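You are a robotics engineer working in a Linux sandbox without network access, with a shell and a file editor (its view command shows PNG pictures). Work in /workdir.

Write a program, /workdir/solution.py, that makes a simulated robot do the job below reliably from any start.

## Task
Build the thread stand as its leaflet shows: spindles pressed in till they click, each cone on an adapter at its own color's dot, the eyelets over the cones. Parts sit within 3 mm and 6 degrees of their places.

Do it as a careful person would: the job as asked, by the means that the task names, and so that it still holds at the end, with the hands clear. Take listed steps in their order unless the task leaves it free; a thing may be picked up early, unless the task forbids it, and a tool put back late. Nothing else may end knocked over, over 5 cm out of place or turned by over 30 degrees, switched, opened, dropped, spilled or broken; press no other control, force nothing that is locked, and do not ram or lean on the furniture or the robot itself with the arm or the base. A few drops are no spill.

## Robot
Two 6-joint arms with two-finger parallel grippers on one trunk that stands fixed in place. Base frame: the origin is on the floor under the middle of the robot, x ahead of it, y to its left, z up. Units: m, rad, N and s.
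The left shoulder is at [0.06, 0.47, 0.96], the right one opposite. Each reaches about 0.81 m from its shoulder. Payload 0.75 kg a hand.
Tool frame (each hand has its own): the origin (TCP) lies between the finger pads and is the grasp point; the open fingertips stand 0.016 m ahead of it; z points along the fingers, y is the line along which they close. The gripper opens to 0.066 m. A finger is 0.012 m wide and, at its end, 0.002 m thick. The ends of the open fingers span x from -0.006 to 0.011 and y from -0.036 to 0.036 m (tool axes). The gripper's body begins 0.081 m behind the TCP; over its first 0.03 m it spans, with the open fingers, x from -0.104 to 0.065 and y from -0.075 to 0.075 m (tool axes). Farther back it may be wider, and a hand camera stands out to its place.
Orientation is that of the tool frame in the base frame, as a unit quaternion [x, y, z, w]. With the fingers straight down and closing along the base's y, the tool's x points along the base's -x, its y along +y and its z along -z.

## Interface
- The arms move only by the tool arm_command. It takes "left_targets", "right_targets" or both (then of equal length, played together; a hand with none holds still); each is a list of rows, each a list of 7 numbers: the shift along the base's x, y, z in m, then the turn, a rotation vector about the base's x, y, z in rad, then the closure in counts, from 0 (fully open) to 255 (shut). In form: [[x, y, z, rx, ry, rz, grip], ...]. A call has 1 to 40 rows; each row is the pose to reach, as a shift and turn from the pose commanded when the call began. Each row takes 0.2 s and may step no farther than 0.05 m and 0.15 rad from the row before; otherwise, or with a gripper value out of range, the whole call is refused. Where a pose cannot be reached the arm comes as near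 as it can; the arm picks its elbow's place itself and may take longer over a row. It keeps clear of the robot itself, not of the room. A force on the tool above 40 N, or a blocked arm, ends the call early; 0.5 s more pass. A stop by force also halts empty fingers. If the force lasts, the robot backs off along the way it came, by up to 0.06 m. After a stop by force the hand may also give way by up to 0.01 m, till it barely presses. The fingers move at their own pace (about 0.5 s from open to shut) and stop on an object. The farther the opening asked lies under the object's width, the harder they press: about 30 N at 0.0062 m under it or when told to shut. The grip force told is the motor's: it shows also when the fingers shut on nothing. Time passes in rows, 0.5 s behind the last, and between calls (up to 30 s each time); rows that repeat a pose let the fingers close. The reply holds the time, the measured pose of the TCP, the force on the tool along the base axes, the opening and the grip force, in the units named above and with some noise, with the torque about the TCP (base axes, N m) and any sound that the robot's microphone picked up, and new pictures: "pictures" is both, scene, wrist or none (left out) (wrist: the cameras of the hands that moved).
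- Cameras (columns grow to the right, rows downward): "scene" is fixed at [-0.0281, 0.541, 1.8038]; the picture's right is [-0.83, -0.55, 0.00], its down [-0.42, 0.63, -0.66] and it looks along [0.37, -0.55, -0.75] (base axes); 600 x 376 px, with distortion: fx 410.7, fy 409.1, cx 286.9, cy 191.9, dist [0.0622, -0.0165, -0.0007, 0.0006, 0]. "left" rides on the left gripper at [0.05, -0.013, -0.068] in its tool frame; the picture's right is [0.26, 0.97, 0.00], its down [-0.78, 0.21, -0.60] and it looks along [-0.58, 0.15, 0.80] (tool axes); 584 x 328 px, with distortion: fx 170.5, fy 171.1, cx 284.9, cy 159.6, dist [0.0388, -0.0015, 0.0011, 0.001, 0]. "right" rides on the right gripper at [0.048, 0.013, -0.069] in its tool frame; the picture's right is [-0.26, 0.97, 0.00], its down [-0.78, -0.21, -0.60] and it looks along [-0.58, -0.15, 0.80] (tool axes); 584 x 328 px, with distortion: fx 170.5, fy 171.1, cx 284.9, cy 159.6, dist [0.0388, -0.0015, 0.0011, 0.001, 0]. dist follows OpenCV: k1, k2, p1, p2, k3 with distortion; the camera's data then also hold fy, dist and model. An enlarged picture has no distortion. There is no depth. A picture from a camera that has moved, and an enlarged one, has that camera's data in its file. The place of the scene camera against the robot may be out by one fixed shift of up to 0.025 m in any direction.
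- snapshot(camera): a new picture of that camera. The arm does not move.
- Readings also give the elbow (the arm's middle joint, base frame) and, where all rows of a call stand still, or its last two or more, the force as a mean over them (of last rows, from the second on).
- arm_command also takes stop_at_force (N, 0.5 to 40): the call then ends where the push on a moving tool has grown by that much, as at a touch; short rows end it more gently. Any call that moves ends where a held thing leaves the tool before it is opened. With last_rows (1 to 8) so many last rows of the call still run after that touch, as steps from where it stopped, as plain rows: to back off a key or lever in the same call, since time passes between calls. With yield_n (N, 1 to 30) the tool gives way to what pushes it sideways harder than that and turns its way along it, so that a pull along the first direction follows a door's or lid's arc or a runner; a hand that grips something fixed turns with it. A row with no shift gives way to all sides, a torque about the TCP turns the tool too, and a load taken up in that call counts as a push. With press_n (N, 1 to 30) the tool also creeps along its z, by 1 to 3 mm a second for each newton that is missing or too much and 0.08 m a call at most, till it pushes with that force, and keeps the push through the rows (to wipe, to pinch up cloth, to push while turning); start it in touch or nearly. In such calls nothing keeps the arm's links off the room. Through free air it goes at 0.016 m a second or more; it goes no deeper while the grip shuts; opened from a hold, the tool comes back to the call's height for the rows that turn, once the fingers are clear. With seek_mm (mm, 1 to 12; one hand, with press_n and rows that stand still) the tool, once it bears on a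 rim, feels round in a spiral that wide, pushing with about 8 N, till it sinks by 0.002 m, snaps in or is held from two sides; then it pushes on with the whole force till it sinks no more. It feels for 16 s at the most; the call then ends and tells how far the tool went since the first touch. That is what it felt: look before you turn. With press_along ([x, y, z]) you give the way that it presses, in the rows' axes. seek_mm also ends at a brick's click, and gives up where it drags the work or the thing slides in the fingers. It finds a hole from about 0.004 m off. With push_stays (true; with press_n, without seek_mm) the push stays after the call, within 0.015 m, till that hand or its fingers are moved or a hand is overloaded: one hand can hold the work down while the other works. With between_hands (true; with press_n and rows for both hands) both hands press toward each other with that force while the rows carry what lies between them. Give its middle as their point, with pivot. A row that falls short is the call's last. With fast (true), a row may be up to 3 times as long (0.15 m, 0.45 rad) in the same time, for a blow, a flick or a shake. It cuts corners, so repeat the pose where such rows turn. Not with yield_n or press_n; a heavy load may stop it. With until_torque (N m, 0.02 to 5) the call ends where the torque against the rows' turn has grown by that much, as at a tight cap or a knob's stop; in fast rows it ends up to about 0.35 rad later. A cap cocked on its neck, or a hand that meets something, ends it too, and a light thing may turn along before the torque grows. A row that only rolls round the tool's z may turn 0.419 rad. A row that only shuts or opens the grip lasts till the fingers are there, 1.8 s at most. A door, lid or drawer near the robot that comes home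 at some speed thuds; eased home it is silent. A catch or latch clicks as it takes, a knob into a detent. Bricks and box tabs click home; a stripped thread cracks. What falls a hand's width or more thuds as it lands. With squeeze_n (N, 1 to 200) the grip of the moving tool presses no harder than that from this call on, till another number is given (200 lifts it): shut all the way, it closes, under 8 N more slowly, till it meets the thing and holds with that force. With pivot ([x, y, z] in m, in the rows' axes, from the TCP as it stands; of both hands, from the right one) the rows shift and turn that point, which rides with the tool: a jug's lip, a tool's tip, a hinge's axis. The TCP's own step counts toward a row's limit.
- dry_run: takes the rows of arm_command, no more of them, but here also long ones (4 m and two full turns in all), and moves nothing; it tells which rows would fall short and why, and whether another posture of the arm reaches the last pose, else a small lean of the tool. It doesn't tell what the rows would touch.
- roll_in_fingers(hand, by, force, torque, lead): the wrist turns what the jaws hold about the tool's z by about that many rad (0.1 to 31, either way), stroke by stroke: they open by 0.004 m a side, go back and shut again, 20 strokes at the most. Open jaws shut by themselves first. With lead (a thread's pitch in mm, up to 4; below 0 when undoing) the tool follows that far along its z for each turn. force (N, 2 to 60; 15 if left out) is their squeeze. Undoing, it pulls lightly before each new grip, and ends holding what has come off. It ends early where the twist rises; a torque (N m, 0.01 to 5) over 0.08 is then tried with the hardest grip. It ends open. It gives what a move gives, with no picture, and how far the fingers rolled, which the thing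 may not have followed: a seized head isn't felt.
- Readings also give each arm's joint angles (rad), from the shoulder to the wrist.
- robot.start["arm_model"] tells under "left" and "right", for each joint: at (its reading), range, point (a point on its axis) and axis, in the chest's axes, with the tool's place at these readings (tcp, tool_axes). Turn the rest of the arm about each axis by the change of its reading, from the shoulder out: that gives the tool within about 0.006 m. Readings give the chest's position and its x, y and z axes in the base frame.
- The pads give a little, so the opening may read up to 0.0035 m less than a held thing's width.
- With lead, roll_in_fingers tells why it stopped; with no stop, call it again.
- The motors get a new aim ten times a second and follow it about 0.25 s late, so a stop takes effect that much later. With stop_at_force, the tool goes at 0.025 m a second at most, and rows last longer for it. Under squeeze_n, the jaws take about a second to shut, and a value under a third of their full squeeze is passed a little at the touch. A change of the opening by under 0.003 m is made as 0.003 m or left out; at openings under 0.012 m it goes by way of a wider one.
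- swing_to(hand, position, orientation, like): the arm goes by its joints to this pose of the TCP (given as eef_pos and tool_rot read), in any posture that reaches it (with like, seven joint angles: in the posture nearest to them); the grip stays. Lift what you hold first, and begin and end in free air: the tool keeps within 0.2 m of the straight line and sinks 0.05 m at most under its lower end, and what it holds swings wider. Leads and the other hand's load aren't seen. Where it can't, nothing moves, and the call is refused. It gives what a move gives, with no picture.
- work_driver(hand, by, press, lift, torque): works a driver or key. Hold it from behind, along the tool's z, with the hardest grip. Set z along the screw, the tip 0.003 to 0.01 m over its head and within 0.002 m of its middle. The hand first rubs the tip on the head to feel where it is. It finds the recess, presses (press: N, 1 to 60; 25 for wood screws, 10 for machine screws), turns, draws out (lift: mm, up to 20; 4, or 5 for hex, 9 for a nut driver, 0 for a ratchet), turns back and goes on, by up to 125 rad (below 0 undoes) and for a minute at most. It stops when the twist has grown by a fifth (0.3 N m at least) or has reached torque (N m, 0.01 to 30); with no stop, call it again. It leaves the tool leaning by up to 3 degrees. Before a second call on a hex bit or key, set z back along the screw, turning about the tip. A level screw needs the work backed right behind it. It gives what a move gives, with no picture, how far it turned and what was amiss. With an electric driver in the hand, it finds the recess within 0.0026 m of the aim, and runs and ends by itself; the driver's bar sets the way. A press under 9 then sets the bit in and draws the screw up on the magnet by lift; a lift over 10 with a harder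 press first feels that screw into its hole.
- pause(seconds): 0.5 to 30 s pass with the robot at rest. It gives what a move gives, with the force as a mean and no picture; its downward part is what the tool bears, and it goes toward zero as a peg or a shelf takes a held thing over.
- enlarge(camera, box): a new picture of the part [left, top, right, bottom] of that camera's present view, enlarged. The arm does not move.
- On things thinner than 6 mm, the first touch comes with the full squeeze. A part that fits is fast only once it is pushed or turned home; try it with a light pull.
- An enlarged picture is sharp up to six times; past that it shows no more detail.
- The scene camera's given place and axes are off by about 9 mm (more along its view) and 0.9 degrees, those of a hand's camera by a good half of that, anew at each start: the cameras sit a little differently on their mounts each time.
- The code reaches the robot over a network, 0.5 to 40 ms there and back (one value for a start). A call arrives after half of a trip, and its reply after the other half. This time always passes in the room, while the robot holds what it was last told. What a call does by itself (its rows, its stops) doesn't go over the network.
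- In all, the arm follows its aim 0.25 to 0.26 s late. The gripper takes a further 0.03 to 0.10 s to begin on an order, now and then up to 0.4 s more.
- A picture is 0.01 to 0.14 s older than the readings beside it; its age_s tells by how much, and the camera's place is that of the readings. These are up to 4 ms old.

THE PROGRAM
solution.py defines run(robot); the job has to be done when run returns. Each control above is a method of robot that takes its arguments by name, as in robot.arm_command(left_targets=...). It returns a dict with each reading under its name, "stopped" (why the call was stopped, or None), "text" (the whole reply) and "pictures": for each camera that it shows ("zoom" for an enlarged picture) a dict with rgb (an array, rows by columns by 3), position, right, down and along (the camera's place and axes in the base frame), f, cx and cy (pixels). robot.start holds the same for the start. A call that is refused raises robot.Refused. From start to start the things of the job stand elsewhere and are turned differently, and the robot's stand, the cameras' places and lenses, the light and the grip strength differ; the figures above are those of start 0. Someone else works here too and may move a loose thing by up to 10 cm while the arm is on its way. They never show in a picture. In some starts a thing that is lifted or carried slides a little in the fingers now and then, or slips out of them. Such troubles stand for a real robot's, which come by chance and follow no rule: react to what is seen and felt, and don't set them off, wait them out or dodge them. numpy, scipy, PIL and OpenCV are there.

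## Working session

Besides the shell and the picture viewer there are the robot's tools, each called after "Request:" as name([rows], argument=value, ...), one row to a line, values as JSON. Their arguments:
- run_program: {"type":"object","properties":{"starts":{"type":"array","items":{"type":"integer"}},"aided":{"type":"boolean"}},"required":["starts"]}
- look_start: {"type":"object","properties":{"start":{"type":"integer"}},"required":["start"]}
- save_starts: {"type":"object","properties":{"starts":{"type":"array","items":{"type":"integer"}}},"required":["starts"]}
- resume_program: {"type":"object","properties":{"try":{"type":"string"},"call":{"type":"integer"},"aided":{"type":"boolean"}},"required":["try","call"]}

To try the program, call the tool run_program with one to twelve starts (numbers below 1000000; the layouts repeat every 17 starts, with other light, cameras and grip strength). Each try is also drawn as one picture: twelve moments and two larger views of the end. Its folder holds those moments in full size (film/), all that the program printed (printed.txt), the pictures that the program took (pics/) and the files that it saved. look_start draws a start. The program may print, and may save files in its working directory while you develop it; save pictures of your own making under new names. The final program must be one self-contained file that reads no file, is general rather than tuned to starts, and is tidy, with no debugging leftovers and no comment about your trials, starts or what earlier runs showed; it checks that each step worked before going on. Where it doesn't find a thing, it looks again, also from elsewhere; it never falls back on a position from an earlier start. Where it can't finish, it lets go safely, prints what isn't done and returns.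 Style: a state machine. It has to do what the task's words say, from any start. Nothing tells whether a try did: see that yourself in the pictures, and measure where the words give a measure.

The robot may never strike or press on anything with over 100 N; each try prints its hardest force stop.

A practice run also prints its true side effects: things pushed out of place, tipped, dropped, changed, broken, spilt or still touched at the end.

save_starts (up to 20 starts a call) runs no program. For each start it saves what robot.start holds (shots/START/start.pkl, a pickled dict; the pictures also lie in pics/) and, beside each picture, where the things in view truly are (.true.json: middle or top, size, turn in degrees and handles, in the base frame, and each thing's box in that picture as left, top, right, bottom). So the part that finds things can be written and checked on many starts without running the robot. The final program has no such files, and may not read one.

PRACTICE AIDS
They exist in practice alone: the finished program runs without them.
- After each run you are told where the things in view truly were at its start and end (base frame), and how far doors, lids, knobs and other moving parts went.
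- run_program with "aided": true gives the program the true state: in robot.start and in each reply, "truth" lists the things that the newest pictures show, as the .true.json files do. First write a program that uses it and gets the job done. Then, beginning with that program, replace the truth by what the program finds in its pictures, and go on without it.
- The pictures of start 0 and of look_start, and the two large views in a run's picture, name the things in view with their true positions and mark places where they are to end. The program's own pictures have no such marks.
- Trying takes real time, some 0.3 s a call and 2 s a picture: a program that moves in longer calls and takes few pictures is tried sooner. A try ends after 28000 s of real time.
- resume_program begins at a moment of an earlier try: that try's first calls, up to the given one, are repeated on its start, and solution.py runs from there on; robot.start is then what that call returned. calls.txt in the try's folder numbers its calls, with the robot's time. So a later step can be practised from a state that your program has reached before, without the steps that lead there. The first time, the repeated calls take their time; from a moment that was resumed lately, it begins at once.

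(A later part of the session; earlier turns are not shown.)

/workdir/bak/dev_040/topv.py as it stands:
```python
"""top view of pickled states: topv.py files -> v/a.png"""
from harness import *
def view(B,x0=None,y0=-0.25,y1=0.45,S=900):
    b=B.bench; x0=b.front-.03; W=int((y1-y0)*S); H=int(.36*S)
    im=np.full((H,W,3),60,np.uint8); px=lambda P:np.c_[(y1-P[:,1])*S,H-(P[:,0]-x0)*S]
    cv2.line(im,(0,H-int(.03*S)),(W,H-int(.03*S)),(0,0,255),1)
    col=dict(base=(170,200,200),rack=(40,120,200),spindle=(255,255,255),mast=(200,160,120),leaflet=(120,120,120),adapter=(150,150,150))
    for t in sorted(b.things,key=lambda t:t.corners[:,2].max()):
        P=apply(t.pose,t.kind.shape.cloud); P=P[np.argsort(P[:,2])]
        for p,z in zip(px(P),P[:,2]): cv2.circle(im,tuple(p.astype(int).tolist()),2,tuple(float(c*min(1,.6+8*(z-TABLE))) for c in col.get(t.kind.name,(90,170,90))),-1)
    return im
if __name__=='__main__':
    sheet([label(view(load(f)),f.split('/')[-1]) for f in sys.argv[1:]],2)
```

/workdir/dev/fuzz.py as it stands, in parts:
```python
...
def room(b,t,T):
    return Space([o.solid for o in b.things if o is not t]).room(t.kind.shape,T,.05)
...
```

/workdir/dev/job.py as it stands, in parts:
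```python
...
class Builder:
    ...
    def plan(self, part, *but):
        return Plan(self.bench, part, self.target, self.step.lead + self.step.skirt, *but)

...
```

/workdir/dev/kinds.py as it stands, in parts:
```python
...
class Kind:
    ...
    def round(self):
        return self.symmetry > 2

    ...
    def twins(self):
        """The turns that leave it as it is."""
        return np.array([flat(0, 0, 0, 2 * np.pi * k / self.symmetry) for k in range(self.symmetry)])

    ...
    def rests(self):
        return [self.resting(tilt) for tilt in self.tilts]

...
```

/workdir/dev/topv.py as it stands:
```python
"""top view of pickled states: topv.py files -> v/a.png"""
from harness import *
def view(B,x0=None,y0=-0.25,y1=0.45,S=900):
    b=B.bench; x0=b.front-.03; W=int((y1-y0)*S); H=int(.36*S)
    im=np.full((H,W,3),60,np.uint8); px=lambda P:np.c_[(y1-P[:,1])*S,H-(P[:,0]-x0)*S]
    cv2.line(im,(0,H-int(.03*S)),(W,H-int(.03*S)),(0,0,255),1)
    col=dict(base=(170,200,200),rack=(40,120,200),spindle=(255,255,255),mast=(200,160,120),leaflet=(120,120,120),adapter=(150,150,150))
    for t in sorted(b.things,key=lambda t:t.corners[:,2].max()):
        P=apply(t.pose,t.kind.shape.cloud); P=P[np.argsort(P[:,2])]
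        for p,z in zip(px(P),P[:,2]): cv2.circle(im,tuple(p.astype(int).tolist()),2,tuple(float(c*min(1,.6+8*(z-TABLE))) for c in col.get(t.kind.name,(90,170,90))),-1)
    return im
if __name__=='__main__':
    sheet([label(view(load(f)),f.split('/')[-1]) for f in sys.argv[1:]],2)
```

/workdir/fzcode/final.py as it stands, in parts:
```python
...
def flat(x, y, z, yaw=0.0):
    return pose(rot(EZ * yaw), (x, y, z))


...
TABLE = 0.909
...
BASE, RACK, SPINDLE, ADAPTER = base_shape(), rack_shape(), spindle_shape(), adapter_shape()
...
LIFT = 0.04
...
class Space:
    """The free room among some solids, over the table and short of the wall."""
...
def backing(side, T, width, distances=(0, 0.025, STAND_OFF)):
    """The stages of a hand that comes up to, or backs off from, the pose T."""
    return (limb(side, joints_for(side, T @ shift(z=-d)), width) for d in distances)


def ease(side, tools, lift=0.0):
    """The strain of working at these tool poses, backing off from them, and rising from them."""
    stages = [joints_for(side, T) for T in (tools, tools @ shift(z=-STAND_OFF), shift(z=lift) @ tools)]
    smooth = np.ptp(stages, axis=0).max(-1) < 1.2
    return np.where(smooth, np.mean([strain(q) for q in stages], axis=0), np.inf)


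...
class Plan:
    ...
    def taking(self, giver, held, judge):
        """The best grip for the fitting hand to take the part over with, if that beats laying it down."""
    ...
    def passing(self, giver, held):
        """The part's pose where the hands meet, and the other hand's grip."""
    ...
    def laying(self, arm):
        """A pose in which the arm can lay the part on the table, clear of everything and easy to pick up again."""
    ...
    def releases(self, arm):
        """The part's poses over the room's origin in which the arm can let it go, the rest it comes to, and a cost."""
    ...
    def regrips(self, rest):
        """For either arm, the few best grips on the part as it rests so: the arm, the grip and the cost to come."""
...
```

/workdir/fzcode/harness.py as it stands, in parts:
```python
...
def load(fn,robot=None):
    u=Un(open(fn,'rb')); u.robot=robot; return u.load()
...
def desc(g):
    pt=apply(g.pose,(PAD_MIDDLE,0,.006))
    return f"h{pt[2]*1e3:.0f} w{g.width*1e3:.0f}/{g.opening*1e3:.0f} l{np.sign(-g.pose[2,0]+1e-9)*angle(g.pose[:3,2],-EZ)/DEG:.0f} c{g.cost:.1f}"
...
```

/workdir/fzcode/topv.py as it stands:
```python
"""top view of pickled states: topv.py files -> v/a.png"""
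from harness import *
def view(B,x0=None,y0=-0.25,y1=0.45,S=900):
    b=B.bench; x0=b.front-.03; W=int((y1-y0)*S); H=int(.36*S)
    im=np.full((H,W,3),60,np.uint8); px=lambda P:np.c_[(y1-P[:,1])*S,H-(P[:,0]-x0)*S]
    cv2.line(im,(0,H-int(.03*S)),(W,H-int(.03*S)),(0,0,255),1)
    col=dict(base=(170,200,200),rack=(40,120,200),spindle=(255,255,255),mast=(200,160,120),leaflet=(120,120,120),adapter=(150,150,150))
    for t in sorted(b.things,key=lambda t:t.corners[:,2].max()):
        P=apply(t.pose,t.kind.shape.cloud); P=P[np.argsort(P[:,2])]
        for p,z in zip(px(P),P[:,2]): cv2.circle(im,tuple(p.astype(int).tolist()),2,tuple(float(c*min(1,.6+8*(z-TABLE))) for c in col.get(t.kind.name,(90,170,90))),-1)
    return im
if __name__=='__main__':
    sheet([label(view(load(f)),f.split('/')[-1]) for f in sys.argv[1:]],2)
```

View /workdir/runs/040_start409/film.png

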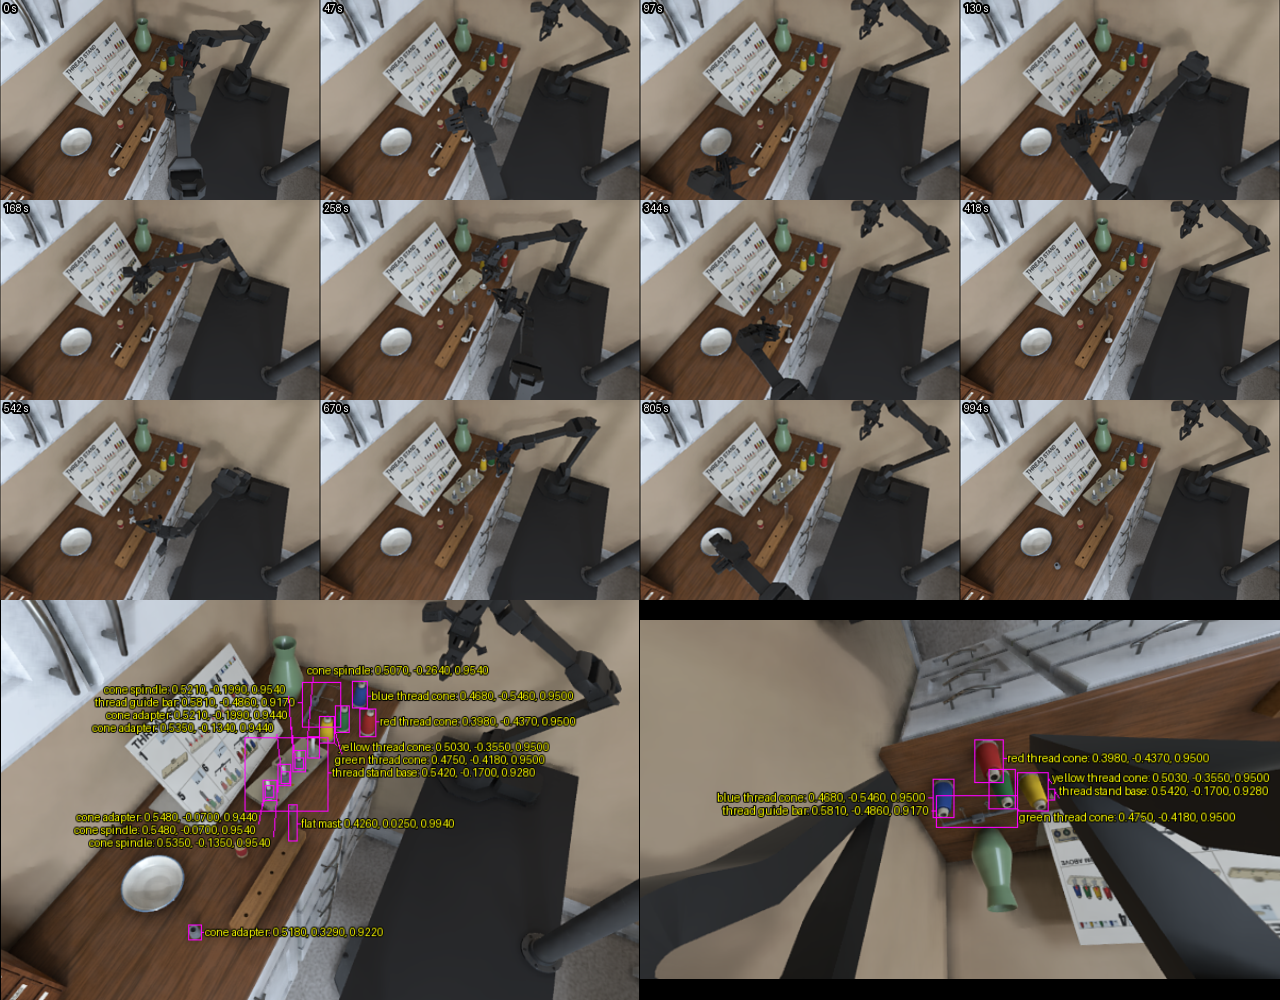

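```bash
cd /workdir; cat dev/rp.py; cat dev/sol_dev.py; ls runs/040_start409; tail -60 runs/040_start409/calls.txt | cut -c1-150
```

```text
"""offline replay of recorded runs: replay(run,call) -> builder positioned at the state that holds that call"""
from harness import *
import harness,json
class Diverged(Exception): pass
class Replay(Rec):
    def __init__(s,d,n):
        s.d=d; s.n=n; s.Refused=Diverged
        s.calls={int(l.split()[0]):l.split()[3] for l in open(d+'/calls.txt') if l[0].isdigit()}
        pics=sorted((f for f in glob.glob(d+'/pics/*.png') if '/000_' not in f),key=lambda f:int(f.split('/')[-1].split('_')[0]))
        s.pics=dict(zip([k for k,v in s.calls.items() if v!='arm_command'],pics))
        s.moves={m[0]:m for m in pickle.load(open(d+'/moves.pkl','rb'))[0]}
        s.lines={int(m[1]):(float(m[2])*1e-3,m[3]) for l in open(d+'/log.txt') if (m:=re.match(r'#(\d+) \w \d+ rows.* w(\S+) (.*)',l))}
    def data(s,n):
        f=s.pics[n]; return dict(json.load(open(f[:-4]+'.json')),rgb=cv2.imread(f)[...,::-1])
    def arm_command(s,**k):
        s.n+=1
        if s.n not in s.moves: raise Diverged(s.n)
        m=s.moves[s.n]; w,t=s.lines[s.n]
        return {m[1]+'_joint angles':m[3],m[1]+'_grip_width':w,m[1]+'_eef_pos':m[4],'stopped':m[6],'text':t.strip()}
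    def snapshot(s,camera,box=None):
        s.n+=1
        if s.n not in s.pics: raise Diverged(s.n)
        return {'pictures':{camera:s.data(s.n),'zoom':s.data(s.n)}}
    enlarge=snapshot
def rdir(run): return sorted(glob.glob(f'/workdir/runs/{run}*'))[0]
def states(run):
    out={}
    for f in sorted(glob.glob(rdir(run)+'/st/*.pkl'),key=os.path.getmtime): out[int(f.split('/')[-1][:4])]=f
    return out
def at(run,call):
    S=states(run); n=max(k for k in S if k<call); R=Replay(rdir(run),n); return load(S[n],R),R
CASES=[]
def hook(R):
    def measure(s,picture,thing,blockers,seen=None):
        picture.pose=s.pose; H,doubt=s.belief.relation(thing,s); doubt=1.5*doubt+thing.kind.model_doubt; T=thing.pose; P=s.pose
        f=M0(s,picture,thing,blockers,seen)
        if seen is None and picture.width<700: CASES.append(dict(run=R.d,n=R.n,cam=s.name,P=P,cast=picture.cast.copy(),kind=thing.kind,T=T,doubt=doubt,blockers=[b for b in blockers],ok=bool(f),on=type(thing.parent).__name__))
        return f
    Camera.measure=measure
M0=Camera.measure
def cases(run,call):
    B,R=at(run,call); hook(R); CASES.clear()
    try: B.advance()
    except Diverged as e: print('diverged',e)
    return list(CASES)
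_R={}
def picture(c):
    if c['run'] not in _R: _R[c['run']]=Replay(c['run'],0)
    p=Picture(_R[c['run']].data(c['n'])); p.pose=c['P']; p.cast=c['cast']; return p
def refit(c,p=None,k=1):
    p=p or picture(c); f=fit(p,c['kind'].shape,c['kind'].paint,c['T'],c['doubt']*k,c['blockers']); d=gap(f.pose,c['T'])
    return p,f,d@np.linalg.solve(c['doubt']*k,d)
def show(c,p,f,chi):
    im=draw(p,[(c['kind'].shape,c['T'])],blockers=c['blockers'],col=(0,0,255)); im=draw(p,[(c['kind'].shape,f.pose)],blockers=c['blockers'],im=im,col=(0,255,0))
    return label(im,f"{c['run'][-3:]}#{c['n']} {c['kind'].name} {c['ok']} sh{f.share:.2f} cov{f.cover:.2f} sup{f.support:.0f} chi{chi:.0f}")
import sys; sys.path.insert(0,'/workdir/dev')
import harness
def run(robot):
    harness.run(robot)
calls.txt
film
film.png
pics
printed.txt
solution.py
450 886.8 s arm_command
451 886.8 s snapshot
452 888.6 s arm_command
453 888.6 s enlarge
454 890.9 s arm_command
455 892.0 s arm_command
456 893.9 s arm_command
457 893.9 s enlarge
458 901.5 s arm_command
459 901.5 s enlarge
460 904.2 s arm_command
461 905.1 s arm_command
462 907.2 s arm_command
463 907.2 s snapshot
464 911.9 s arm_command
465 912.8 s arm_command
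466 912.8 s snapshot
467 914.5 s arm_command
468 914.5 s enlarge
469 916.6 s arm_command
470 917.7 s arm_command
471 919.7 s arm_command
472 919.7 s enlarge
473 928.7 s arm_command
474 928.7 s enlarge
475 932.0 s arm_command
476 933.1 s arm_command
477 935.2 s arm_command
478 935.2 s snapshot
479 939.6 s arm_command
480 940.5 s arm_command
481 940.5 s snapshot
482 942.3 s arm_command
483 942.3 s enlarge
484 944.6 s arm_command
485 945.7 s arm_command
486 947.6 s arm_command
487 947.6 s enlarge
488 954.9 s arm_command
489 954.9 s enlarge
490 958.1 s arm_command
491 959.2 s arm_command
492 961.4 s arm_command
493 961.4 s snapshot
494 965.8 s arm_command
495 966.7 s arm_command
496 966.7 s snapshot
497 968.5 s arm_command
498 968.5 s enlarge
499 970.6 s arm_command
500 971.7 s arm_command
501 973.6 s arm_command
502 973.6 s enlarge
503 980.8 s arm_command
504 980.8 s enlarge
505 984.1 s arm_command
506 985.2 s arm_command
507 987.4 s arm_command
508 987.4 s snapshot
509 993.5 s arm_command
```

```bash
cd /workdir; cp dev/sol_dev.py solution.py
```

```text
(no output)
```

Request:
run_program(starts=[409,404,408,403,407], aided=true)

```text
start 409: the program ran to its end; ended at 940 s after 478 calls; force stops 0; side effects: none; picture: runs/041_start409/film.png
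truly, at the start (base frame, m): thread stand base middle [0.542, -0.17, 0.928], turned -102.0 degrees; cone adapter middle [0.523, 0.014, 0.922], turned 115.0 degrees; red thread cone middle [0.398, -0.437, 0.95], turned 126.0 degrees; cone adapter middle [0.434, -0.079, 0.922], turned -108.0 degrees; yellow thread cone middle [0.503, -0.355, 0.95], turned -90.0 degrees; cone adapter middle [0.394, -0.191, 0.922], turned -69.0 degrees; green thread cone middle [0.475, -0.418, 0.95], turned 5.0 degrees; cone adapter middle [0.39, -0.305, 0.922], turned -101.0 degrees; blue thread cone middle [0.468, -0.546, 0.95], turned 144.0 degrees; flat mast middle [0.426, 0.025, 0.994], turned -91.0 degrees; thread guide bar middle [0.581, -0.486, 0.917], turned -86.0 degrees; cone spindle middle [0.431, 0.317, 0.941], turned 69.0 degrees; cone spindle middle [0.483, 0.232, 0.922], turned 126.0 degrees; cone spindle middle [0.39, 0.107, 0.922], turned -33.0 degrees; cone spindle middle [0.372, 0.088, 0.922], turned 56.0 degrees; spindle rack middle [0.428, 0.143, 0.923], turned -91.0 degrees
truly, at the end (base frame, m): thread stand base middle [0.542, -0.17, 0.928], turned -102.0 degrees; cone adapter middle [0.52, 0.328, 0.922], turned 153.0 degrees; red thread cone middle [0.398, -0.437, 0.95], turned 126.0 degrees; cone adapter middle [0.549, -0.07, 0.944], turned -136.0 degrees; yellow thread cone middle [0.503, -0.355, 0.95], turned -90.0 degrees; cone adapter middle [0.535, -0.134, 0.944], turned -111.0 degrees; green thread cone middle [0.475, -0.418, 0.95], turned 5.0 degrees; cone adapter middle [0.521, -0.2, 0.944], turned -99.0 degrees; blue thread cone middle [0.468, -0.546, 0.95], turned 144.0 degrees; flat mast middle [0.426, 0.025, 0.994], turned -91.0 degrees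; thread guide bar middle [0.581, -0.486, 0.917], turned -86.0 degrees; cone spindle middle [0.548, -0.07, 0.954], turned 42.0 degrees; cone spindle middle [0.535, -0.135, 0.954], turned -46.0 degrees; cone spindle middle [0.507, -0.264, 0.954], turned 56.0 degrees; cone spindle middle [0.521, -0.199, 0.954], turned -170.0 degrees
truly, parts that move: glue drawer slides from 0 (shut) to 320 (open) mm: 0 at the start, 0 to 0 on the way, 0 at the end; spares drawer slides from 0 (shut) to 320 (open) mm: 0 at the start, 0 to 0 on the way, 0 at the end
#331 pick: the adapter is not where it was
done 7 calls 478 wall 1271 cpu 293 rss 316

start 404: the program ran to its end; ended at 944 s after 649 calls; force stops 0; side effects: none; picture: runs/041_start404/film.png
truly, at the start (base frame, m): thread stand base middle [0.501, -0.234, 0.928], turned -97.0 degrees; cone adapter middle [0.392, -0.123, 0.922], turned 44.0 degrees; red thread cone middle [0.486, -0.619, 0.95], turned 110.0 degrees; cone adapter middle [0.387, -0.2, 0.922], turned -70.0 degrees; yellow thread cone middle [0.503, -0.439, 0.95], turned 103.0 degrees; cone adapter middle [0.4, -0.258, 0.922], turned -99.0 degrees; green thread cone middle [0.418, -0.421, 0.95], turned -149.0 degrees; cone adapter middle [0.389, -0.344, 0.922], turned 43.0 degrees; blue thread cone middle [0.428, -0.547, 0.95], turned -90.0 degrees; flat mast middle [0.396, -0.045, 0.994], turned -89.0 degrees; thread guide bar middle [0.597, -0.52, 0.917], turned -90.0 degrees; cone spindle middle [0.529, 0.196, 0.922], turned 59.0 degrees; cone spindle middle [0.393, 0.125, 0.963], turned -89.0 degrees; cone spindle middle [0.431, 0.043, 0.922], turned -138.0 degrees; cone spindle middle [0.437, -0.014, 0.935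], turned 3.0 degrees; red thread drawer middle [0.766, 0.543, 1.086], slid to 0.0 (shut 0.0, open 0.135)
truly, at the end (base frame, m): thread stand base middle [0.501, -0.234, 0.928], turned -97.0 degrees; cone adapter middle [0.476, -0.331, 0.944], turned 126.0 degrees; red thread cone middle [0.498, -0.133, 0.972], turned -89.0 degrees; cone adapter middle [0.491, -0.2, 0.944], turned -83.0 degrees; yellow thread cone middle [0.492, -0.199, 0.972], turned 142.0 degrees; green thread cone middle [0.484, -0.264, 0.972], turned -142.0 degrees; blue thread cone middle [0.476, -0.33, 0.972], turned -52.0 degrees; flat mast middle [0.535, -0.238, 0.994], turned -97.0 degrees; thread guide bar middle [0.513, -0.236, 1.063], turned -97.0 degrees; cone spindle middle [0.491, -0.2, 0.954], turned -17.0 degrees; cone spindle middle [0.499, -0.134, 0.954], turned -67.0 degrees; cone spindle middle [0.476, -0.331, 0.954], turned -16.0 degrees
truly, parts that move: red thread drawer slides from 0 (shut) to 135 (open) mm: 0 at the start, 0 to 0 on the way, 0 at the end; glue drawer slides from 0 (shut) to 320 (open) mm: 0 at the start, 0 to 0 on the way, 0 at the end; spares drawer slides from 0 (shut) to 320 (open) mm: 0 at the start, 0 to 0 on the way, 0 at the end
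#240 pick: the adapter is not where it was
#244 pick: the adapter is not where it was
done 14 calls 649 wall 1381 cpu 206 rss 289

start 408: the program ran to its end; ended at 973 s after 612 calls; force stops 0; side effects: none; picture: runs/041_start408/film.png
truly, at the start (base frame, m): thread stand base middle [0.54, -0.229, 0.928], turned -80.0 degrees; cone adapter middle [0.544, -0.033, 0.922], turned -39.0 degrees; red thread cone middle [0.484, -0.613, 0.95], turned 161.0 degrees; cone adapter middle [0.424, -0.166, 0.922], turned 99.0 degrees; yellow thread cone middle [0.495, -0.42, 0.95], turned -93.0 degrees; cone adapter middle [0.429, -0.25, 0.922], turned 44.0 degrees; green thread cone middle [0.424, -0.451, 0.95], turned 1.0 degrees; cone adapter middle [0.395, -0.323, 0.922], turned -99.0 degrees; blue thread cone middle [0.491, -0.503, 0.95], turned -83.0 degrees; flat mast middle [0.414, -0.01, 0.994], turned -104.0 degrees; thread guide bar middle [0.594, -0.57, 0.917], turned -92.0 degrees; cone spindle middle [0.481, 0.269, 0.922], turned 104.0 degrees; cone spindle middle [0.511, 0.154, 0.922], turned -130.0 degrees; cone spindle middle [0.441, 0.099, 0.963], turned -104.0 degrees; cone spindle middle [0.427, 0.042, 0.963], turned -104.0 degrees; red thread drawer middle [0.767, 0.543, 1.086], slid to 0.0 (shut 0.0, open 0.135)
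truly, at the end (base frame, m): thread stand base middle [0.54, -0.229, 0.928], turned -80.0 degrees; cone adapter middle [0.543, -0.329, 0.944], turned -57.0 degrees; red thread cone middle [0.508, -0.134, 0.972], turned -114.0 degrees; cone adapter middle [0.52, -0.199, 0.944], turned 49.0 degrees; yellow thread cone middle [0.519, -0.199, 0.972], turned -68.0 degrees; green thread cone middle [0.531, -0.263, 0.972], turned 27.0 degrees; blue thread cone middle [0.544, -0.329, 0.972], turned -73.0 degrees; flat mast middle [0.574, -0.223, 0.994], turned -80.0 degrees; thread guide bar middle [0.552, -0.227, 1.063], turned -80.0 degrees; cone spindle middle [0.543, -0.329, 0.954], turned -98.0 degrees
truly, parts that move: red thread drawer slides from 0 (shut) to 135 (open) mm: 0 at the start, 0 to 0 on the way, 0 at the end; glue drawer slides from 0 (shut) to 320 (open) mm: 0 at the start, 0 to 0 on the way, 0 at the end; spares drawer slides from 0 (shut) to 320 (open) mm: 0 at the start, 0 to 0 on the way, 0 at the end; odds drawer slides from 0 (shut) to 320 (open) mm: 0 at the start, 0 to 0 on the way, 0 at the end; bulb drawer slides from 0 (shut) to 320 (open) mm: 0 at the start, 0 to 0 on the way, 0 at the end
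#498 pick: the bar is not where it was
#502 pick: the bar is not where it was
#530 pick: the bar is not where it was
#557 pick: the bar is not where it was
done 14 calls 612 wall 1313 cpu 199 rss 267

start 403: the program ran to its end; ended at 988 s after 656 calls; force stops 0; side effects: none; picture: runs/041_start403/film.png
truly, at the start (base frame, m): thread stand base middle [0.577, -0.201, 0.928], turned -92.0 degrees; cone adapter middle [0.483, -0.081, 0.922], turned 165.0 degrees; red thread cone middle [0.492, -0.603, 0.95], turned -95.0 degrees; cone adapter middle [0.469, -0.189, 0.922], turned -106.0 degrees; yellow thread cone middle [0.535, -0.429, 0.95], turned -108.0 degrees; cone adapter middle [0.467, -0.274, 0.922], turned -81.0 degrees; green thread cone middle [0.452, -0.442, 0.95], turned -13.0 degrees; cone adapter middle [0.463, -0.359, 0.922], turned -150.0 degrees; blue thread cone middle [0.56, -0.539, 0.95], turned -87.0 degrees; flat mast middle [0.485, 0.02, 0.994], turned -87.0 degrees; thread guide bar middle [0.634, -0.508, 0.917], turned -89.0 degrees; cone spindle middle [0.51, 0.279, 0.922], turned 83.0 degrees; cone spindle middle [0.436, 0.209, 0.922], turned -5.0 degrees; cone spindle middle [0.524, 0.155, 0.934], turned 6.0 degrees; cone spindle middle [0.483, 0.074, 0.963], turned -87.0 degrees; spindle rack middle [0.479, 0.138, 0.923], turned -87.0 degrees
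truly, at the end (base frame, m): thread stand base middle [0.577, -0.201, 0.928], turned -92.0 degrees; cone adapter middle [0.566, -0.101, 0.944], turned 158.0 degrees; red thread cone middle [0.565, -0.101, 0.972], turned -21.0 degrees; yellow thread cone middle [0.565, -0.166, 0.972], turned -64.0 degrees; cone adapter middle [0.563, -0.233, 0.944], turned -81.0 degrees; green thread cone middle [0.563, -0.232, 0.972], turned 16.0 degrees; blue thread cone middle [0.562, -0.299, 0.972], turned -73.0 degrees; flat mast middle [0.611, -0.201, 0.994], turned -91.0 degrees; thread guide bar middle [0.59, -0.201, 1.063], turned -91.0 degrees; cone spindle middle [0.563, -0.233, 0.954], turned -24.0 degrees; cone spindle middle [0.561, -0.299, 0.954], turned -70.0 degrees; cone spindle middle [0.564, -0.167, 0.954], turned 23.0 degrees
truly, parts that move: glue drawer slides from 0 (shut) to 320 (open) mm: 0 at the start, 0 to 0 on the way, 0 at the end; spares drawer slides from 0 (shut) to 320 (open) mm: 0 at the start, 0 to 0 on the way, 0 at the end; odds drawer slides from 0 (shut) to 320 (open) mm: 0 at the start, 0 to 0 on the way, 0 at the end; bulb drawer slides from 0 (shut) to 320 (open) mm: 0 at the start, 0 to 0 on the way, 0 at the end
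#552 pick: the bar is not where it was
done 14 calls 656 wall 1411 cpu 192 rss 284

start 407: the program ran to its end; ended at 847 s after 547 calls; force stops 0; side effects: none; picture: runs/041_start407/film.png
truly, at the start (base frame, m): thread stand base middle [0.512, -0.216, 0.928], turned -87.0 degrees; cone adapter middle [0.36, -0.062, 0.922], turned -110.0 degrees; red thread cone middle [0.357, -0.533, 0.95], turned 26.0 degrees; cone adapter middle [0.42, -0.224, 0.922], turned -107.0 degrees; yellow thread cone middle [0.444, -0.402, 0.95], turned -109.0 degrees; cone adapter middle [0.336, -0.155, 0.922], turned -41.0 degrees; green thread cone middle [0.365, -0.448, 0.95], turned -97.0 degrees; cone adapter middle [0.355, -0.288, 0.922], turned 52.0 degrees; blue thread cone middle [0.461, -0.5, 0.95], turned -5.0 degrees; flat mast middle [0.417, 0.023, 0.994], turned -85.0 degrees; thread guide bar middle [0.542, -0.519, 0.917], turned -92.0 degrees; cone spindle middle [0.357, 0.224, 0.922], turned -143.0 degrees; cone spindle middle [0.401, 0.192, 0.963], turned -85.0 degrees; cone spindle middle [0.407, 0.135, 0.963], turned -85.0 degrees; cone spindle middle [0.339, -0.015, 0.922], turned 71.0 degrees; thimble middle [0.54, -0.02, 0.92], turned 90.0 degrees
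truly, at the end (base frame, m): thread stand base middle [0.512, -0.216, 0.928], turned -87.0 degrees; red thread cone middle [0.491, -0.116, 0.972], turned 45.0 degrees; yellow thread cone middle [0.495, -0.184, 0.972], turned -90.0 degrees; green thread cone middle [0.499, -0.249, 0.972], turned -80.0 degrees; blue thread cone middle [0.503, -0.315, 0.972], turned 14.0 degrees; flat mast middle [0.546, -0.213, 0.994], turned -86.0 degrees; thread guide bar middle [0.524, -0.215, 1.063], turned -86.0 degrees; cone spindle middle [0.504, -0.315, 0.954], turned -31.0 degrees
truly, parts that move: glue drawer slides from 0 (shut) to 320 (open) mm: 0 at the start, 0 to 0 on the way, 0 at the end; spares drawer slides from 0 (shut) to 320 (open) mm: 0 at the start, 0 to 0 on the way, 0 at the end
done 14 calls 547 wall 1187 cpu 150 rss 260
```

```bash
cd /workdir; cp bak/solution_v2.py solution.py; grep -n "==\|GRIP\|!!" runs/041_start409/log.txt | sed -n '/done 7/,$p' | head -60; echo; grep -n "==\|GRIP\|!!" runs/041_start408/log.txt | sed -n '/done 13/,$p' | head -50
```

```text
888:== call 327 NEXT_STEP adapter done 7 wall 863 cpu 165
889:== call 327 PICK adapter done 7 wall 863 cpu 165
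892:      GRIP left h20 w22/36 l-45 c1.4 at [0.53 0.01 0.92] tilt 0
898:!! pick: the adapter is not where it was
899:== call 331 RECOVER adapter done 7 wall 877 cpu 167
900:== call 331 SURVEY adapter done 7 wall 877 cpu 167
980:== call 353 PICK adapter done 7 wall 915 cpu 174
981:      GRIP left h19 w22/36 l30 c1.3 at [0.58 0.07 0.92] tilt 0
1006:== call 364 HAND_OVER adapter done 7 wall 939 cpu 180
1007:== call 364 SET_DOWN adapter done 7 wall 944 cpu 184
1018:== call 370 PICK adapter done 7 wall 969 cpu 191
1019:      GRIP left h19 w22/36 l0 c1.1 at [0.53 0.34 0.92] tilt 0
1040:== call 379 HAND_OVER adapter done 7 wall 996 cpu 201
1041:== call 379 SET_DOWN adapter done 7 wall 1001 cpu 206
1059:== call 385 PICK adapter done 7 wall 1025 cpu 210
1060:      GRIP left h19 w22/36 l0 c1.1 at [0.53 0.33 0.92] tilt 0
1074:== call 394 HAND_OVER adapter done 7 wall 1042 cpu 214
1075:== call 394 SET_DOWN adapter done 7 wall 1046 cpu 219
1087:== call 400 PICK adapter done 7 wall 1064 cpu 223
1088:      GRIP left h19 w22/36 l0 c1.1 at [0.53 0.33 0.92] tilt 0
1102:== call 409 HAND_OVER adapter done 7 wall 1079 cpu 227
1103:== call 409 SET_DOWN adapter done 7 wall 1083 cpu 231
1115:== call 415 PICK adapter done 7 wall 1101 cpu 235
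1116:      GRIP left h19 w22/36 l0 c1.1 at [0.53 0.33 0.92] tilt 0
1137:== call 424 HAND_OVER adapter done 7 wall 1117 cpu 239
1138:== call 424 SET_DOWN adapter done 7 wall 1123 cpu 244
1157:== call 430 PICK adapter done 7 wall 1143 cpu 248
1158:      GRIP left h19 w22/36 l0 c1.1 at [0.53 0.33 0.92] tilt 0
1181:== call 440 HAND_OVER adapter done 7 wall 1160 cpu 254
1182:== call 440 SET_DOWN adapter done 7 wall 1165 cpu 258
1201:== call 446 PICK adapter done 7 wall 1187 cpu 263
1202:      GRIP left h19 w22/36 l0 c1.1 at [0.52 0.33 0.92] tilt 0
1223:== call 455 HAND_OVER adapter done 7 wall 1202 cpu 268
1224:== call 455 SET_DOWN adapter done 7 wall 1207 cpu 273
1243:== call 461 PICK adapter done 7 wall 1228 cpu 278
1244:      GRIP left h19 w22/36 l0 c1.1 at [0.53 0.33 0.92] tilt 0
1267:== call 471 HAND_OVER adapter done 7 wall 1244 cpu 283
1268:== call 471 SET_DOWN adapter done 7 wall 1249 cpu 288
1287:== call 477 FINISH adapter done 7 wall 1267 cpu 293

1312:== call 492 NEXT_STEP mast done 13 wall 1091 cpu 162
1313:== call 492 PICK bar done 13 wall 1091 cpu 162
1314:      GRIP right h19 w32/42 l30 c3.5 at [ 0.59 -0.57  0.92] tilt 0
1324:!! pick: the bar is not where it was
1325:== call 498 RECOVER bar done 13 wall 1104 cpu 164
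1328:== call 499 PICK bar done 13 wall 1105 cpu 164
1329:      GRIP right h19 w32/42 l30 c3.5 at [ 0.59 -0.57  0.92] tilt 0
1335:!! pick: the bar is not where it was
1336:== call 502 RECOVER bar done 13 wall 1108 cpu 165
1337:== call 502 SURVEY bar done 13 wall 1108 cpu 165
1392:== call 525 PICK bar done 13 wall 1154 cpu 174
1393:      GRIP right h19 w32/42 l30 c3.5 at [ 0.56 -0.58  0.92] tilt 1
1403:!! pick: the bar is not where it was
1404:== call 530 RECOVER bar done 13 wall 1160 cpu 175
1405:== call 530 SURVEY bar done 13 wall 1160 cpu 175
1454:== call 552 PICK bar done 13 wall 1202 cpu 185
1455:      GRIP right h19 w32/42 l30 c3.5 at [ 0.56 -0.58  0.92] tilt 1
1465:!! pick: the bar is not where it was
1466:== call 557 RECOVER bar done 13 wall 1209 cpu 186
1469:== call 558 SURVEY bar done 13 wall 1210 cpu 186
1515:== call 580 PICK bar done 13 wall 1246 cpu 192
1516:      GRIP right h19 w32/42 l30 c3.5 at [ 0.56 -0.51  0.92] tilt 0
1537:== call 589 LINE_UP bar done 13 wall 1257 cpu 193
1585:== call 602 PRESS_HOME bar done 13 wall 1285 cpu 198
1605:== call 610 CHECK_SEAT bar done 13 wall 1309 cpu 199
1610:== call 611 NEXT_STEP bar done 14 wall 1310 cpu 199
1611:== call 611 FINISH  done 14 wall 1310 cpu 199
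```

```bash
cd /workdir/dev; cat > /tmp/d1.py <<'EOF'
import sys; sys.path.insert(0,'/workdir/dev')
from harness import *
B=load('/workdir/runs/041_start409/st/0364_SET_DOWN.pkl'); b=B.bench; arm=B.holder; P=B.plan(B.part)
print('front',b.front,'least',P.least,desc(arm.grip))
for poses,rest,cost in P.releases(arm):
    print(len(poses),rest[2,2].round(2),cost)
for a,g,c in P.regrips(P.rests[0]): print(a.side,desc(g),round(c,1))
print({k[1]:round(v,1) for k,v in P.pass_costs.items()})
o=P.passing(arm,arm.grip); print('passing',o.cost,o.choice is not None)
o=P.taking(arm,arm.grip,P.hands_cost); print('taking',o.cost,o.choice and desc(o.choice))
o=P.laying(arm,[]); print(o.cost,o.choice[:3,3])
EOF
python /tmp/d1.py; python topv.py ../runs/041_start409/st/0353_PICK.pkl
```

```text
front 0.3578288327527625 least 0.7357066784503361 h18 w22/36 l30 c1.3
24 1.0 0
0 -0.09 0
0 -1.0 0
1 1.0 35.502715493305054
1 1.0 35.71592494022513
1 1.0 35.56004805270801
1 1.0 35.04570758303925
1 1.0 34.2092394295569
1 1.0 35.034811158122636
left h923 w22/36 l-15 c0.7 11.4
left h924 w22/36 l-45 c0.7 11.4
left h923 w22/36 l-30 c0.7 11.5
left h923 w22/36 l0 c0.7 11.5
left h923 w22/36 l15 c0.8 11.5
left h923 w22/36 l30 c0.8 11.6
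left h924 w22/36 l45 c0.9 11.7
left h928 w22/36 l0 c1.1 11.9
left h928 w22/36 l-15 c1.1 11.9
left h927 w22/36 l-45 c1.1 11.9
left h928 w22/36 l15 c1.2 11.9
left h928 w22/36 l-30 c1.2 12.0
left h928 w22/36 l30 c1.3 12.0
left h928 w22/36 l0 c1.3 12.1
left h929 w22/36 l-45 c1.4 12.1
left h928 w22/36 l15 c1.4 12.1
right h923 w22/36 l0 c0.7 1.8
right h923 w22/36 l15 c0.8 2.8
right h923 w22/36 l-15 c0.7 2.6
right h923 w22/36 l-30 c0.7 2.8
right h923 w22/36 l30 c0.8 3.1
right h928 w22/36 l0 c1.1 1.5
right h928 w22/36 l15 c1.2 1.6
right h928 w22/36 l-15 c1.1 1.7
right h924 w22/36 l-45 c0.7 2.2
right h928 w22/36 l0 c1.3 1.7
right h928 w22/36 l15 c1.4 1.8
right h928 w22/36 l30 c1.3 1.9
right h924 w22/36 l45 c0.9 3.1
right h928 w22/36 l-15 c1.4 1.9
right h928 w22/36 l-30 c1.2 2.0
right h928 w22/36 l30 c1.4 2.1
{np.int64(40): np.float64(5.0), np.int64(32): np.float64(5.0), np.int64(36): np.float64(5.0), np.int64(44): np.float64(5.0), np.int64(48): np.float64(5.0), np.int64(52): np.float64(5.0), np.int64(56): np.float64(5.0), np.int64(45): np.float64(5.0), np.int64(41): np.float64(5.0), np.int64(33): np.float64(5.0), np.int64(49): np.float64(5.0), np.int64(37): np.float64(5.0), np.int64(53): np.float64(5.0), np.int64(228): np.float64(5.0), np.int64(216): np.float64(5.0), np.int64(232): np.float64(5.0)}
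passing 5.735706678450336 False
taking 5.735706678450336 None
12.600071880585187 [0.52 0.34 0.91]
```

View /workdir/v/a.png

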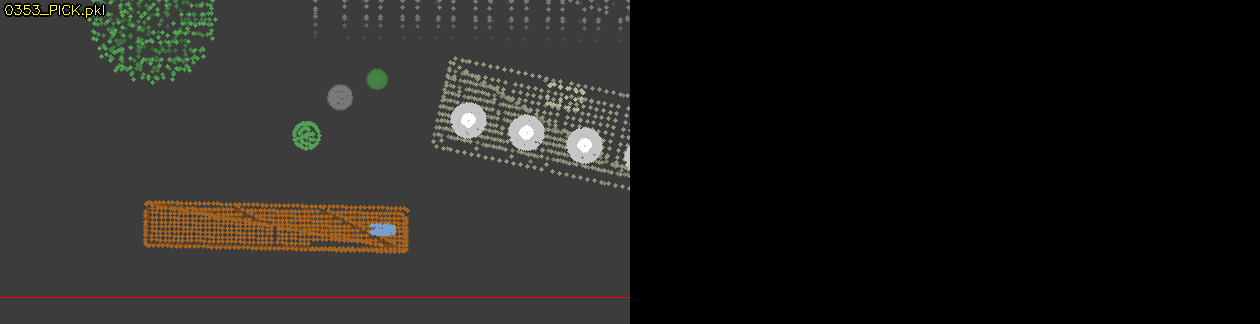

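```bash
cd /workdir/dev; cat > /tmp/d2.py <<'EOF'
import sys; sys.path.insert(0,'/workdir/dev')
from harness import *
from dg import worst
B=load('/workdir/runs/041_start409/st/0364_SET_DOWN.pkl'); b=B.bench; arm=B.holder; P=B.plan(B.part)
R0=P.regrips
P.regrips=lambda rest:[r for r in R0(rest) if r[0].side=='right']
o=P.laying(arm,[]); print(o.cost,o.choice is not None and o.choice[:3,3])
names=[t.kind.name for t in b.things if t is not B.part]+['corner']
for x in (.40,.44,.48,.52,.56):
  row=[]
  for y in (.12,.08,.04,0,-.04,-.08,-.12,-.16):
    tools=flat(x,y,TABLE,0)@B.part.kind.twins@arm.grip.pose
    e=ease('left',tools,LIFT); c=[e[k]+P.space.cost(backing('left',tools[k],arm.grip.opening)) if np.isfinite(e[k]) else np.inf for k in range(24)]
    tr=flat(x,y,TABLE,0)@P.poses; er=ease('right',tr,LIFT)+P.costs[:,None]
    r=Space(P.space.solids).room(ADAPTER,flat(x,y,TABLE,0),.05)
    row.append(f'{e.min():4.1f}/{min(c):4.1f}/{er.min():4.1f}/{r*1e3:2.0f}')
  print(x,' '.join(row))
EOF
python /tmp/d2.py
```

```text
37.94971249614515 [ 0.41 -0.11  0.91]
0.4  0.0/ 2.4/ 0.9/-1  0.0/ 3.5/ 0.9/-2  0.0/ inf/ 0.8/-3  0.0/ inf/ 0.8/-3  0.0/ 0.1/ 0.8/26  0.0/ 0.8/ 0.7/50  inf/ inf/ 0.7/50  inf/ inf/ 0.7/50
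0.44  0.0/ inf/ 1.0/-2  0.0/ inf/ 1.0/-2  0.0/ inf/ 0.8/-2  0.0/ inf/ 0.8/-9  0.0/ inf/ 0.8/25  inf/ inf/ 0.8/50  inf/ inf/ 0.7/50  inf/ inf/ 0.7/44
0.48  0.0/ inf/ 1.1/ 8  0.0/ inf/ 1.0/ 9  0.0/ inf/ 1.0/10  0.0/ inf/ 0.8/11  0.3/ inf/ 0.8/30  inf/ inf/ 0.8/22  inf/ inf/ 0.8/13  inf/ inf/ 0.7/ 5
0.52  0.0/ 0.4/ 1.6/-6  0.0/ inf/ 1.1/ 7  0.0/ 2.8/ 0.9/44  0.2/ inf/ 1.0/20  inf/ inf/ 0.8/-6  inf/ inf/ 0.8/-8  inf/ inf/ 0.8/-5  inf/ inf/ 0.8/-8
0.56  0.0/ inf/ 4.1/-0  0.0/ 1.2/ 1.6/10  0.3/ 1.5/ 1.1/18  inf/ inf/ 0.9/18  inf/ inf/ 1.0/-9  inf/ inf/ 0.8/-8  inf/ inf/ 0.8/-8  inf/ inf/ 0.8/-8
```

```bash
cd /workdir/dev; cat geo.py kin.py; sed -n 1,140p shapes.py
```

```text
import numpy as np
import cv2
from scipy.spatial.transform import Rotation

# ---------------------------------------------------------------- geometry

MM = 0.001
DEG = np.pi / 180
EX, EY, EZ = np.eye(3)


def unit(v):
    v = np.asarray(v, float)
    return v / np.maximum(np.linalg.norm(v, axis=-1, keepdims=True), 1e-12)


def rot(vector):
    return cv2.Rodrigues(np.asarray(vector, float))[0]


def rotvec(R):
    return Rotation.from_matrix(R).as_rotvec()


def pose(R=None, p=(0, 0, 0)):
    T = np.eye(4)
    if R is not None:
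        T[:3, :3] = R
    T[:3, 3] = p
    return T


def shift(x=0.0, y=0.0, z=0.0):
    return pose(None, (x, y, z))


def inv(T):
    return pose(T[:3, :3].T, -T[:3, :3].T @ T[:3, 3])


def apply(T, points):
    return np.asarray(points, float) @ T[:3, :3].T + T[:3, 3]


def moved(T, d):
    """T shifted by d[:3] and turned about its own origin by d[3:], both in the outer axes."""
    return pose(rot(d[3:]) @ T[:3, :3], T[:3, 3] + d[:3])


def gap(T, S):
    """The d for which moved(S, d) is T."""
    return np.r_[T[:3, 3] - S[:3, 3], rotvec(T[:3, :3] @ S[:3, :3].T)]


def flat(x, y, z, yaw=0.0):
    return pose(rot(EZ * yaw), (x, y, z))


def yaw_of(T):
    return np.arctan2(T[1, 0], T[0, 0])


def along(axis, p=(0, 0, 0)):
    """A pose at p whose z is the given axis."""
    z = unit(axis)
    x = unit(np.cross(EY if abs(z[1]) < 0.9 else EX, z))
    return pose(np.c_[x, np.cross(z, x), z], p)


def box_corners(low, high):
    return np.array([(x, y, z) for x in (low[0], high[0]) for y in (low[1], high[1]) for z in (low[2], high[2])])
from geo import *

# ---------------------------------------------------------------- kinematics

UPPER_ARM = np.array([0.0596, 0.0, 0.3])
FOREARM = 0.3
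HAND = 0.1997
SHOULDER = {"left": np.array([0.06, 0.47, 0.96]), "right": np.array([0.06, -0.47, 0.96])}
# The joints' ranges, drawn in to keep off a straight elbow and a straight wrist.
JOINT_LOW = np.array([-1.9, -1.3, 0.55, -2.9, 0.22, -2.9])
JOINT_HIGH = np.array([1.9, 1.12, 2.6, 2.9, 2.12, 2.9])


def turn(i, j, a):
    """Rotations by the angles a that take axis i toward axis j."""
    R = np.tile(np.eye(3), np.shape(a) + (1, 1))
    R[..., i, i] = R[..., j, j] = np.cos(a)
    R[..., j, i], R[..., i, j] = np.sin(a), -np.sin(a)
    return R


def chain(side, q):
    """A point on each joint's axis, the axes and the tool's pose at the joint angles q."""
    shoulder = SHOULDER[side]
    waist = turn(0, 1, q[0])
    upper = waist @ turn(2, 0, q[1])
    fore = upper @ turn(2, 0, q[2])
    fork = fore @ turn(0, 1, q[3])
    tool = fork @ turn(2, 0, q[4]) @ turn(0, 1, q[5])
    elbow = shoulder + upper @ UPPER_ARM
    wrist = elbow + fore[:, 2] * FOREARM
    return (np.array([shoulder, shoulder, elbow, wrist, wrist, wrist]),
            np.array([EZ, waist[:, 1], waist[:, 1], fore[:, 2], fork[:, 1], tool[:, 2]]),
            pose(tool, wrist + tool[:, 2] * HAND))


def tool_at(side, q):
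    return chain(side, q)[2]


def jacobian(side, q, point):
    points, axes, _ = chain(side, q)
    return np.c_[np.cross(axes, point - points), axes].T


def joints_for(side, T):
    """Elbow-up joint angles for one tool pose or an array of them; `strain` tells whether they will do."""
    x, y, z = np.moveaxis(T[..., :3, 3] - T[..., :3, 2] * HAND - SHOULDER[side], -1, 0)
    out, upper = np.hypot(x, y), np.linalg.norm(UPPER_ARM)
    crook = np.arctan2(UPPER_ARM[0], UPPER_ARM[2])
    bend = np.arccos(np.clip((out ** 2 + z ** 2 - upper ** 2 - FOREARM ** 2) / (2 * upper * FOREARM), -1, 1))
    lift = np.arctan2(out, z) - np.arctan2(FOREARM * np.sin(bend), upper + FOREARM * np.cos(bend))
    waist = np.arctan2(y, x)
    W = turn(2, 0, -lift - bend) @ turn(0, 1, -waist) @ T[..., :3, :3]
    return np.stack([waist, lift - crook, bend + crook, np.arctan2(W[..., 1, 2], W[..., 0, 2]),
                     np.arccos(np.clip(W[..., 2, 2], -1, 1)), np.arctan2(W[..., 2, 1], -W[..., 2, 0])], -1)


def strain(q):
    """How awkward a posture is: near zero when easy, above one near a limit, infinite beyond it."""
    room = np.minimum(q - JOINT_LOW, JOINT_HIGH - q)
    cramp = 1.5 * np.maximum(1 - room / 0.35, 0) ** 2 + 12 * np.maximum(1 - room / 0.05, 0) ** 2
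    cost = cramp.sum(-1) + 0.1 * q[..., 3] ** 2 + 0.05 * q[..., 5] ** 2
    return np.where((room > 0).all(-1), cost, np.inf)
from geo import *
from functools import cached_property, lru_cache
from scipy.spatial import ConvexHull

# ---------------------------------------------------------------- shapes


class Shape:
    """A rigid thing as convex solids, sharp edges and round walls. Built in mm, kept in m."""

    def __init__(self, step=1.5, grain=5.0):
        self.step, self.grain = step, grain
        self.solids, self.corners, self.walls, self.painted = [], [], [], slice(None)
        self.points, self.tangents, self.weights = np.zeros((0, 3)), np.zeros((0, 3)), np.zeros(0)

    def solid(self, corners):
        corners = np.asarray(corners, float) * MM
        self.solids.append(np.unique(ConvexHull(corners).equations.round(7), axis=0))
        self.corners.append(corners)
        return self

    def frustum(self, r0, z0, r1, z1, at=(0, 0), wall=True):
        a = np.linspace(0, 2 * np.pi, 20, endpoint=False)
        ring = np.c_[np.cos(a), np.sin(a)]
        self.solid(np.r_[np.c_[ring * r0 + at, z0 + 0 * a], np.c_[ring * r1 + at, z1 + 0 * a]])
        if wall:
            self.walls.append(np.r_[r0, z0, r1, z1, at] * MM)
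        return self

    def box(self, lx, ly, z0, z1, at=(0, 0), corner=0.0):
        x, y, k = lx / 2, ly / 2, corner * 0.6
        return self.solid([(at[0] + sx * (x - dx), at[1] + sy * (y - dy), z) for sx in (-1, 1) for sy in (-1, 1)
                           for dx, dy in {(k, 0), (0, k)} for z in (z0, z1)])

    def edge(self, points, tangents, weight):
        self.points = np.r_[self.points, points * MM]
        self.tangents = np.r_[self.tangents, unit(tangents)]
        self.weights = np.r_[self.weights, np.full(len(points), weight)]
        return self

    def line(self, a, b, weight=1.0, count=None):
        a, b = np.asarray(a, float), np.asarray(b, float)
        n = count or max(2, int(np.linalg.norm(b - a) / self.step))
        t = np.linspace(0, 1, n + 2)[1:-1, None]
        return self.edge(a + t * (b - a), np.tile(b - a, (n, 1)), weight)

    def circle(self, r, z, at=(0, 0), weight=1.0, count=None):
        a = np.linspace(0, 2 * np.pi, count or max(16, int(2 * np.pi * r / self.step)), endpoint=False)
        c, s = np.cos(a), np.sin(a)
        return self.edge(np.c_[at[0] + r * c, at[1] + r * s, z + 0 * a], np.c_[-s, c, 0 * a], weight)

    def outline(self, lx, ly, z, at=(0, 0), corner=0.0, weight=1.0, count=None):
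        x, y = lx / 2, ly / 2
        for s in (-1, 1):
            self.line((at[0] - x + corner, at[1] + s * y, z), (at[0] + x - corner, at[1] + s * y, z), weight, count)
            self.line((at[0] + s * x, at[1] - y + corner, z), (at[0] + s * x, at[1] + y - corner, z), weight, count)
        return self

    def uprights(self, lx, ly, z0, z1, at=(0, 0), weight=1.0):
        for sx in (-1, 1):
            for sy in (-1, 1):
                x, y = at[0] + sx * lx / 2, at[1] + sy * ly / 2
                self.line((x, y, z0), (x, y, z1), weight)
        return self

    @cached_property
    def vertices(self):
        return np.concatenate(self.corners)

    @cached_property
    def bounds(self):
        return self.vertices.min(0), self.vertices.max(0)

    @cached_property
    def ball(self):
        """Middle and radius of a ball round the whole shape."""
        middle = np.mean(self.bounds, axis=0)
        return middle, np.linalg.norm(self.vertices - middle, axis=1).max()

    @cached_property
    def cloud(self):
        """Points spread over the surface, about one grain apart."""
        points = [self.vertices]
        for corners in self.corners:
            for a, b, c in corners[ConvexHull(corners).simplices]:
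                n = int(2 * max(np.linalg.norm(v) for v in (b - a, c - a, c - b)) / (self.grain * MM)) + 1
                u, v = np.mgrid[:n + 1, :n + 1].reshape(2, -1, 1) / n
                points.append((a + u * (b - a) + v * (c - a))[(u + v)[:, 0] < 1.001])
        points = np.concatenate(points)
        return points[np.unique(np.round(points / (self.grain * MM)), axis=0, return_index=True)[1]]

    @cached_property
    def core(self):
        """Some points well inside the shape, where a picture must show its colour."""
        rng = np.random.default_rng(0)
        areas = np.array([ConvexHull(corners).area for corners in self.corners[self.painted]])
        points = []
        for corners, n in zip(self.corners[self.painted], np.round(72 * areas / areas.sum()).astype(int)):
            a, b = rng.choice(corners, (2, n))
            inset = min(0.2, 0.012 / self.ball[1])
            points.append((1 - inset) * (a + rng.random((n, 1)) ** 2 * (b - a)) + inset * corners.mean(0))
        return np.concatenate(points)

    def distance(self, points):
        """How far the points lie outside the shape (never overstated); negative inside."""
        return np.min([(points @ planes[:, :3].T + planes[:, 3]).max(-1) for planes in self.solids], axis=0)

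    def hides(self, eye, points, slack=-0.15 * MM):
        """Which of the points lie behind one of the solids (grown by slack), seen from the eye."""
        hidden = np.zeros(len(points), bool)
        rays = points - eye
        for planes in self.solids:
            outside = planes[:, :3] @ eye + planes[:, 3] - slack
            rate = rays @ planes[:, :3].T
            t = -outside / np.where(np.abs(rate) < 1e-12, 1e-12, rate)
            hidden |= np.where(rate < 0, t, 0).max(1) < np.where(rate >= 0, t, 1).min(1)
        return hidden

    def contour(self, eye):
        """Points, tangents and weights of the edges that show from the eye."""
        points, tangents, weights = [self.points], [self.tangents], [self.weights]
        for r0, z0, r1, z1, x, y in self.walls:
            ex, ey = eye[0] - x, eye[1] - y
            c = (r0 + (r1 - r0) / (z1 - z0) * (eye[2] - z0)) / max(np.hypot(ex, ey), 1e-9)
            if abs(c) >= 1:
                continue
            n = max(2, int(abs(z1 - z0) / MM / self.step))
            t = np.linspace(0, 1, n + 2)[1:-1, None]
            for a in np.arctan2(ey, ex) + np.array([-1, 1]) * np.arccos(c):
                low = np.array([x + r0 * np.cos(a), y + r0 * np.sin(a), z0])
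                high = np.array([x + r1 * np.cos(a), y + r1 * np.sin(a), z1])
                points.append(low + t * (high - low))
                tangents.append(np.tile(unit(high - low), (n, 1)))
                weights.append(np.ones(n))
        points, tangents, weights = map(np.concatenate, (points, tangents, weights))
        shown = ~self.hides(eye, points)
        return points[shown], tangents[shown], weights[shown]


TABLE = 0.909
```

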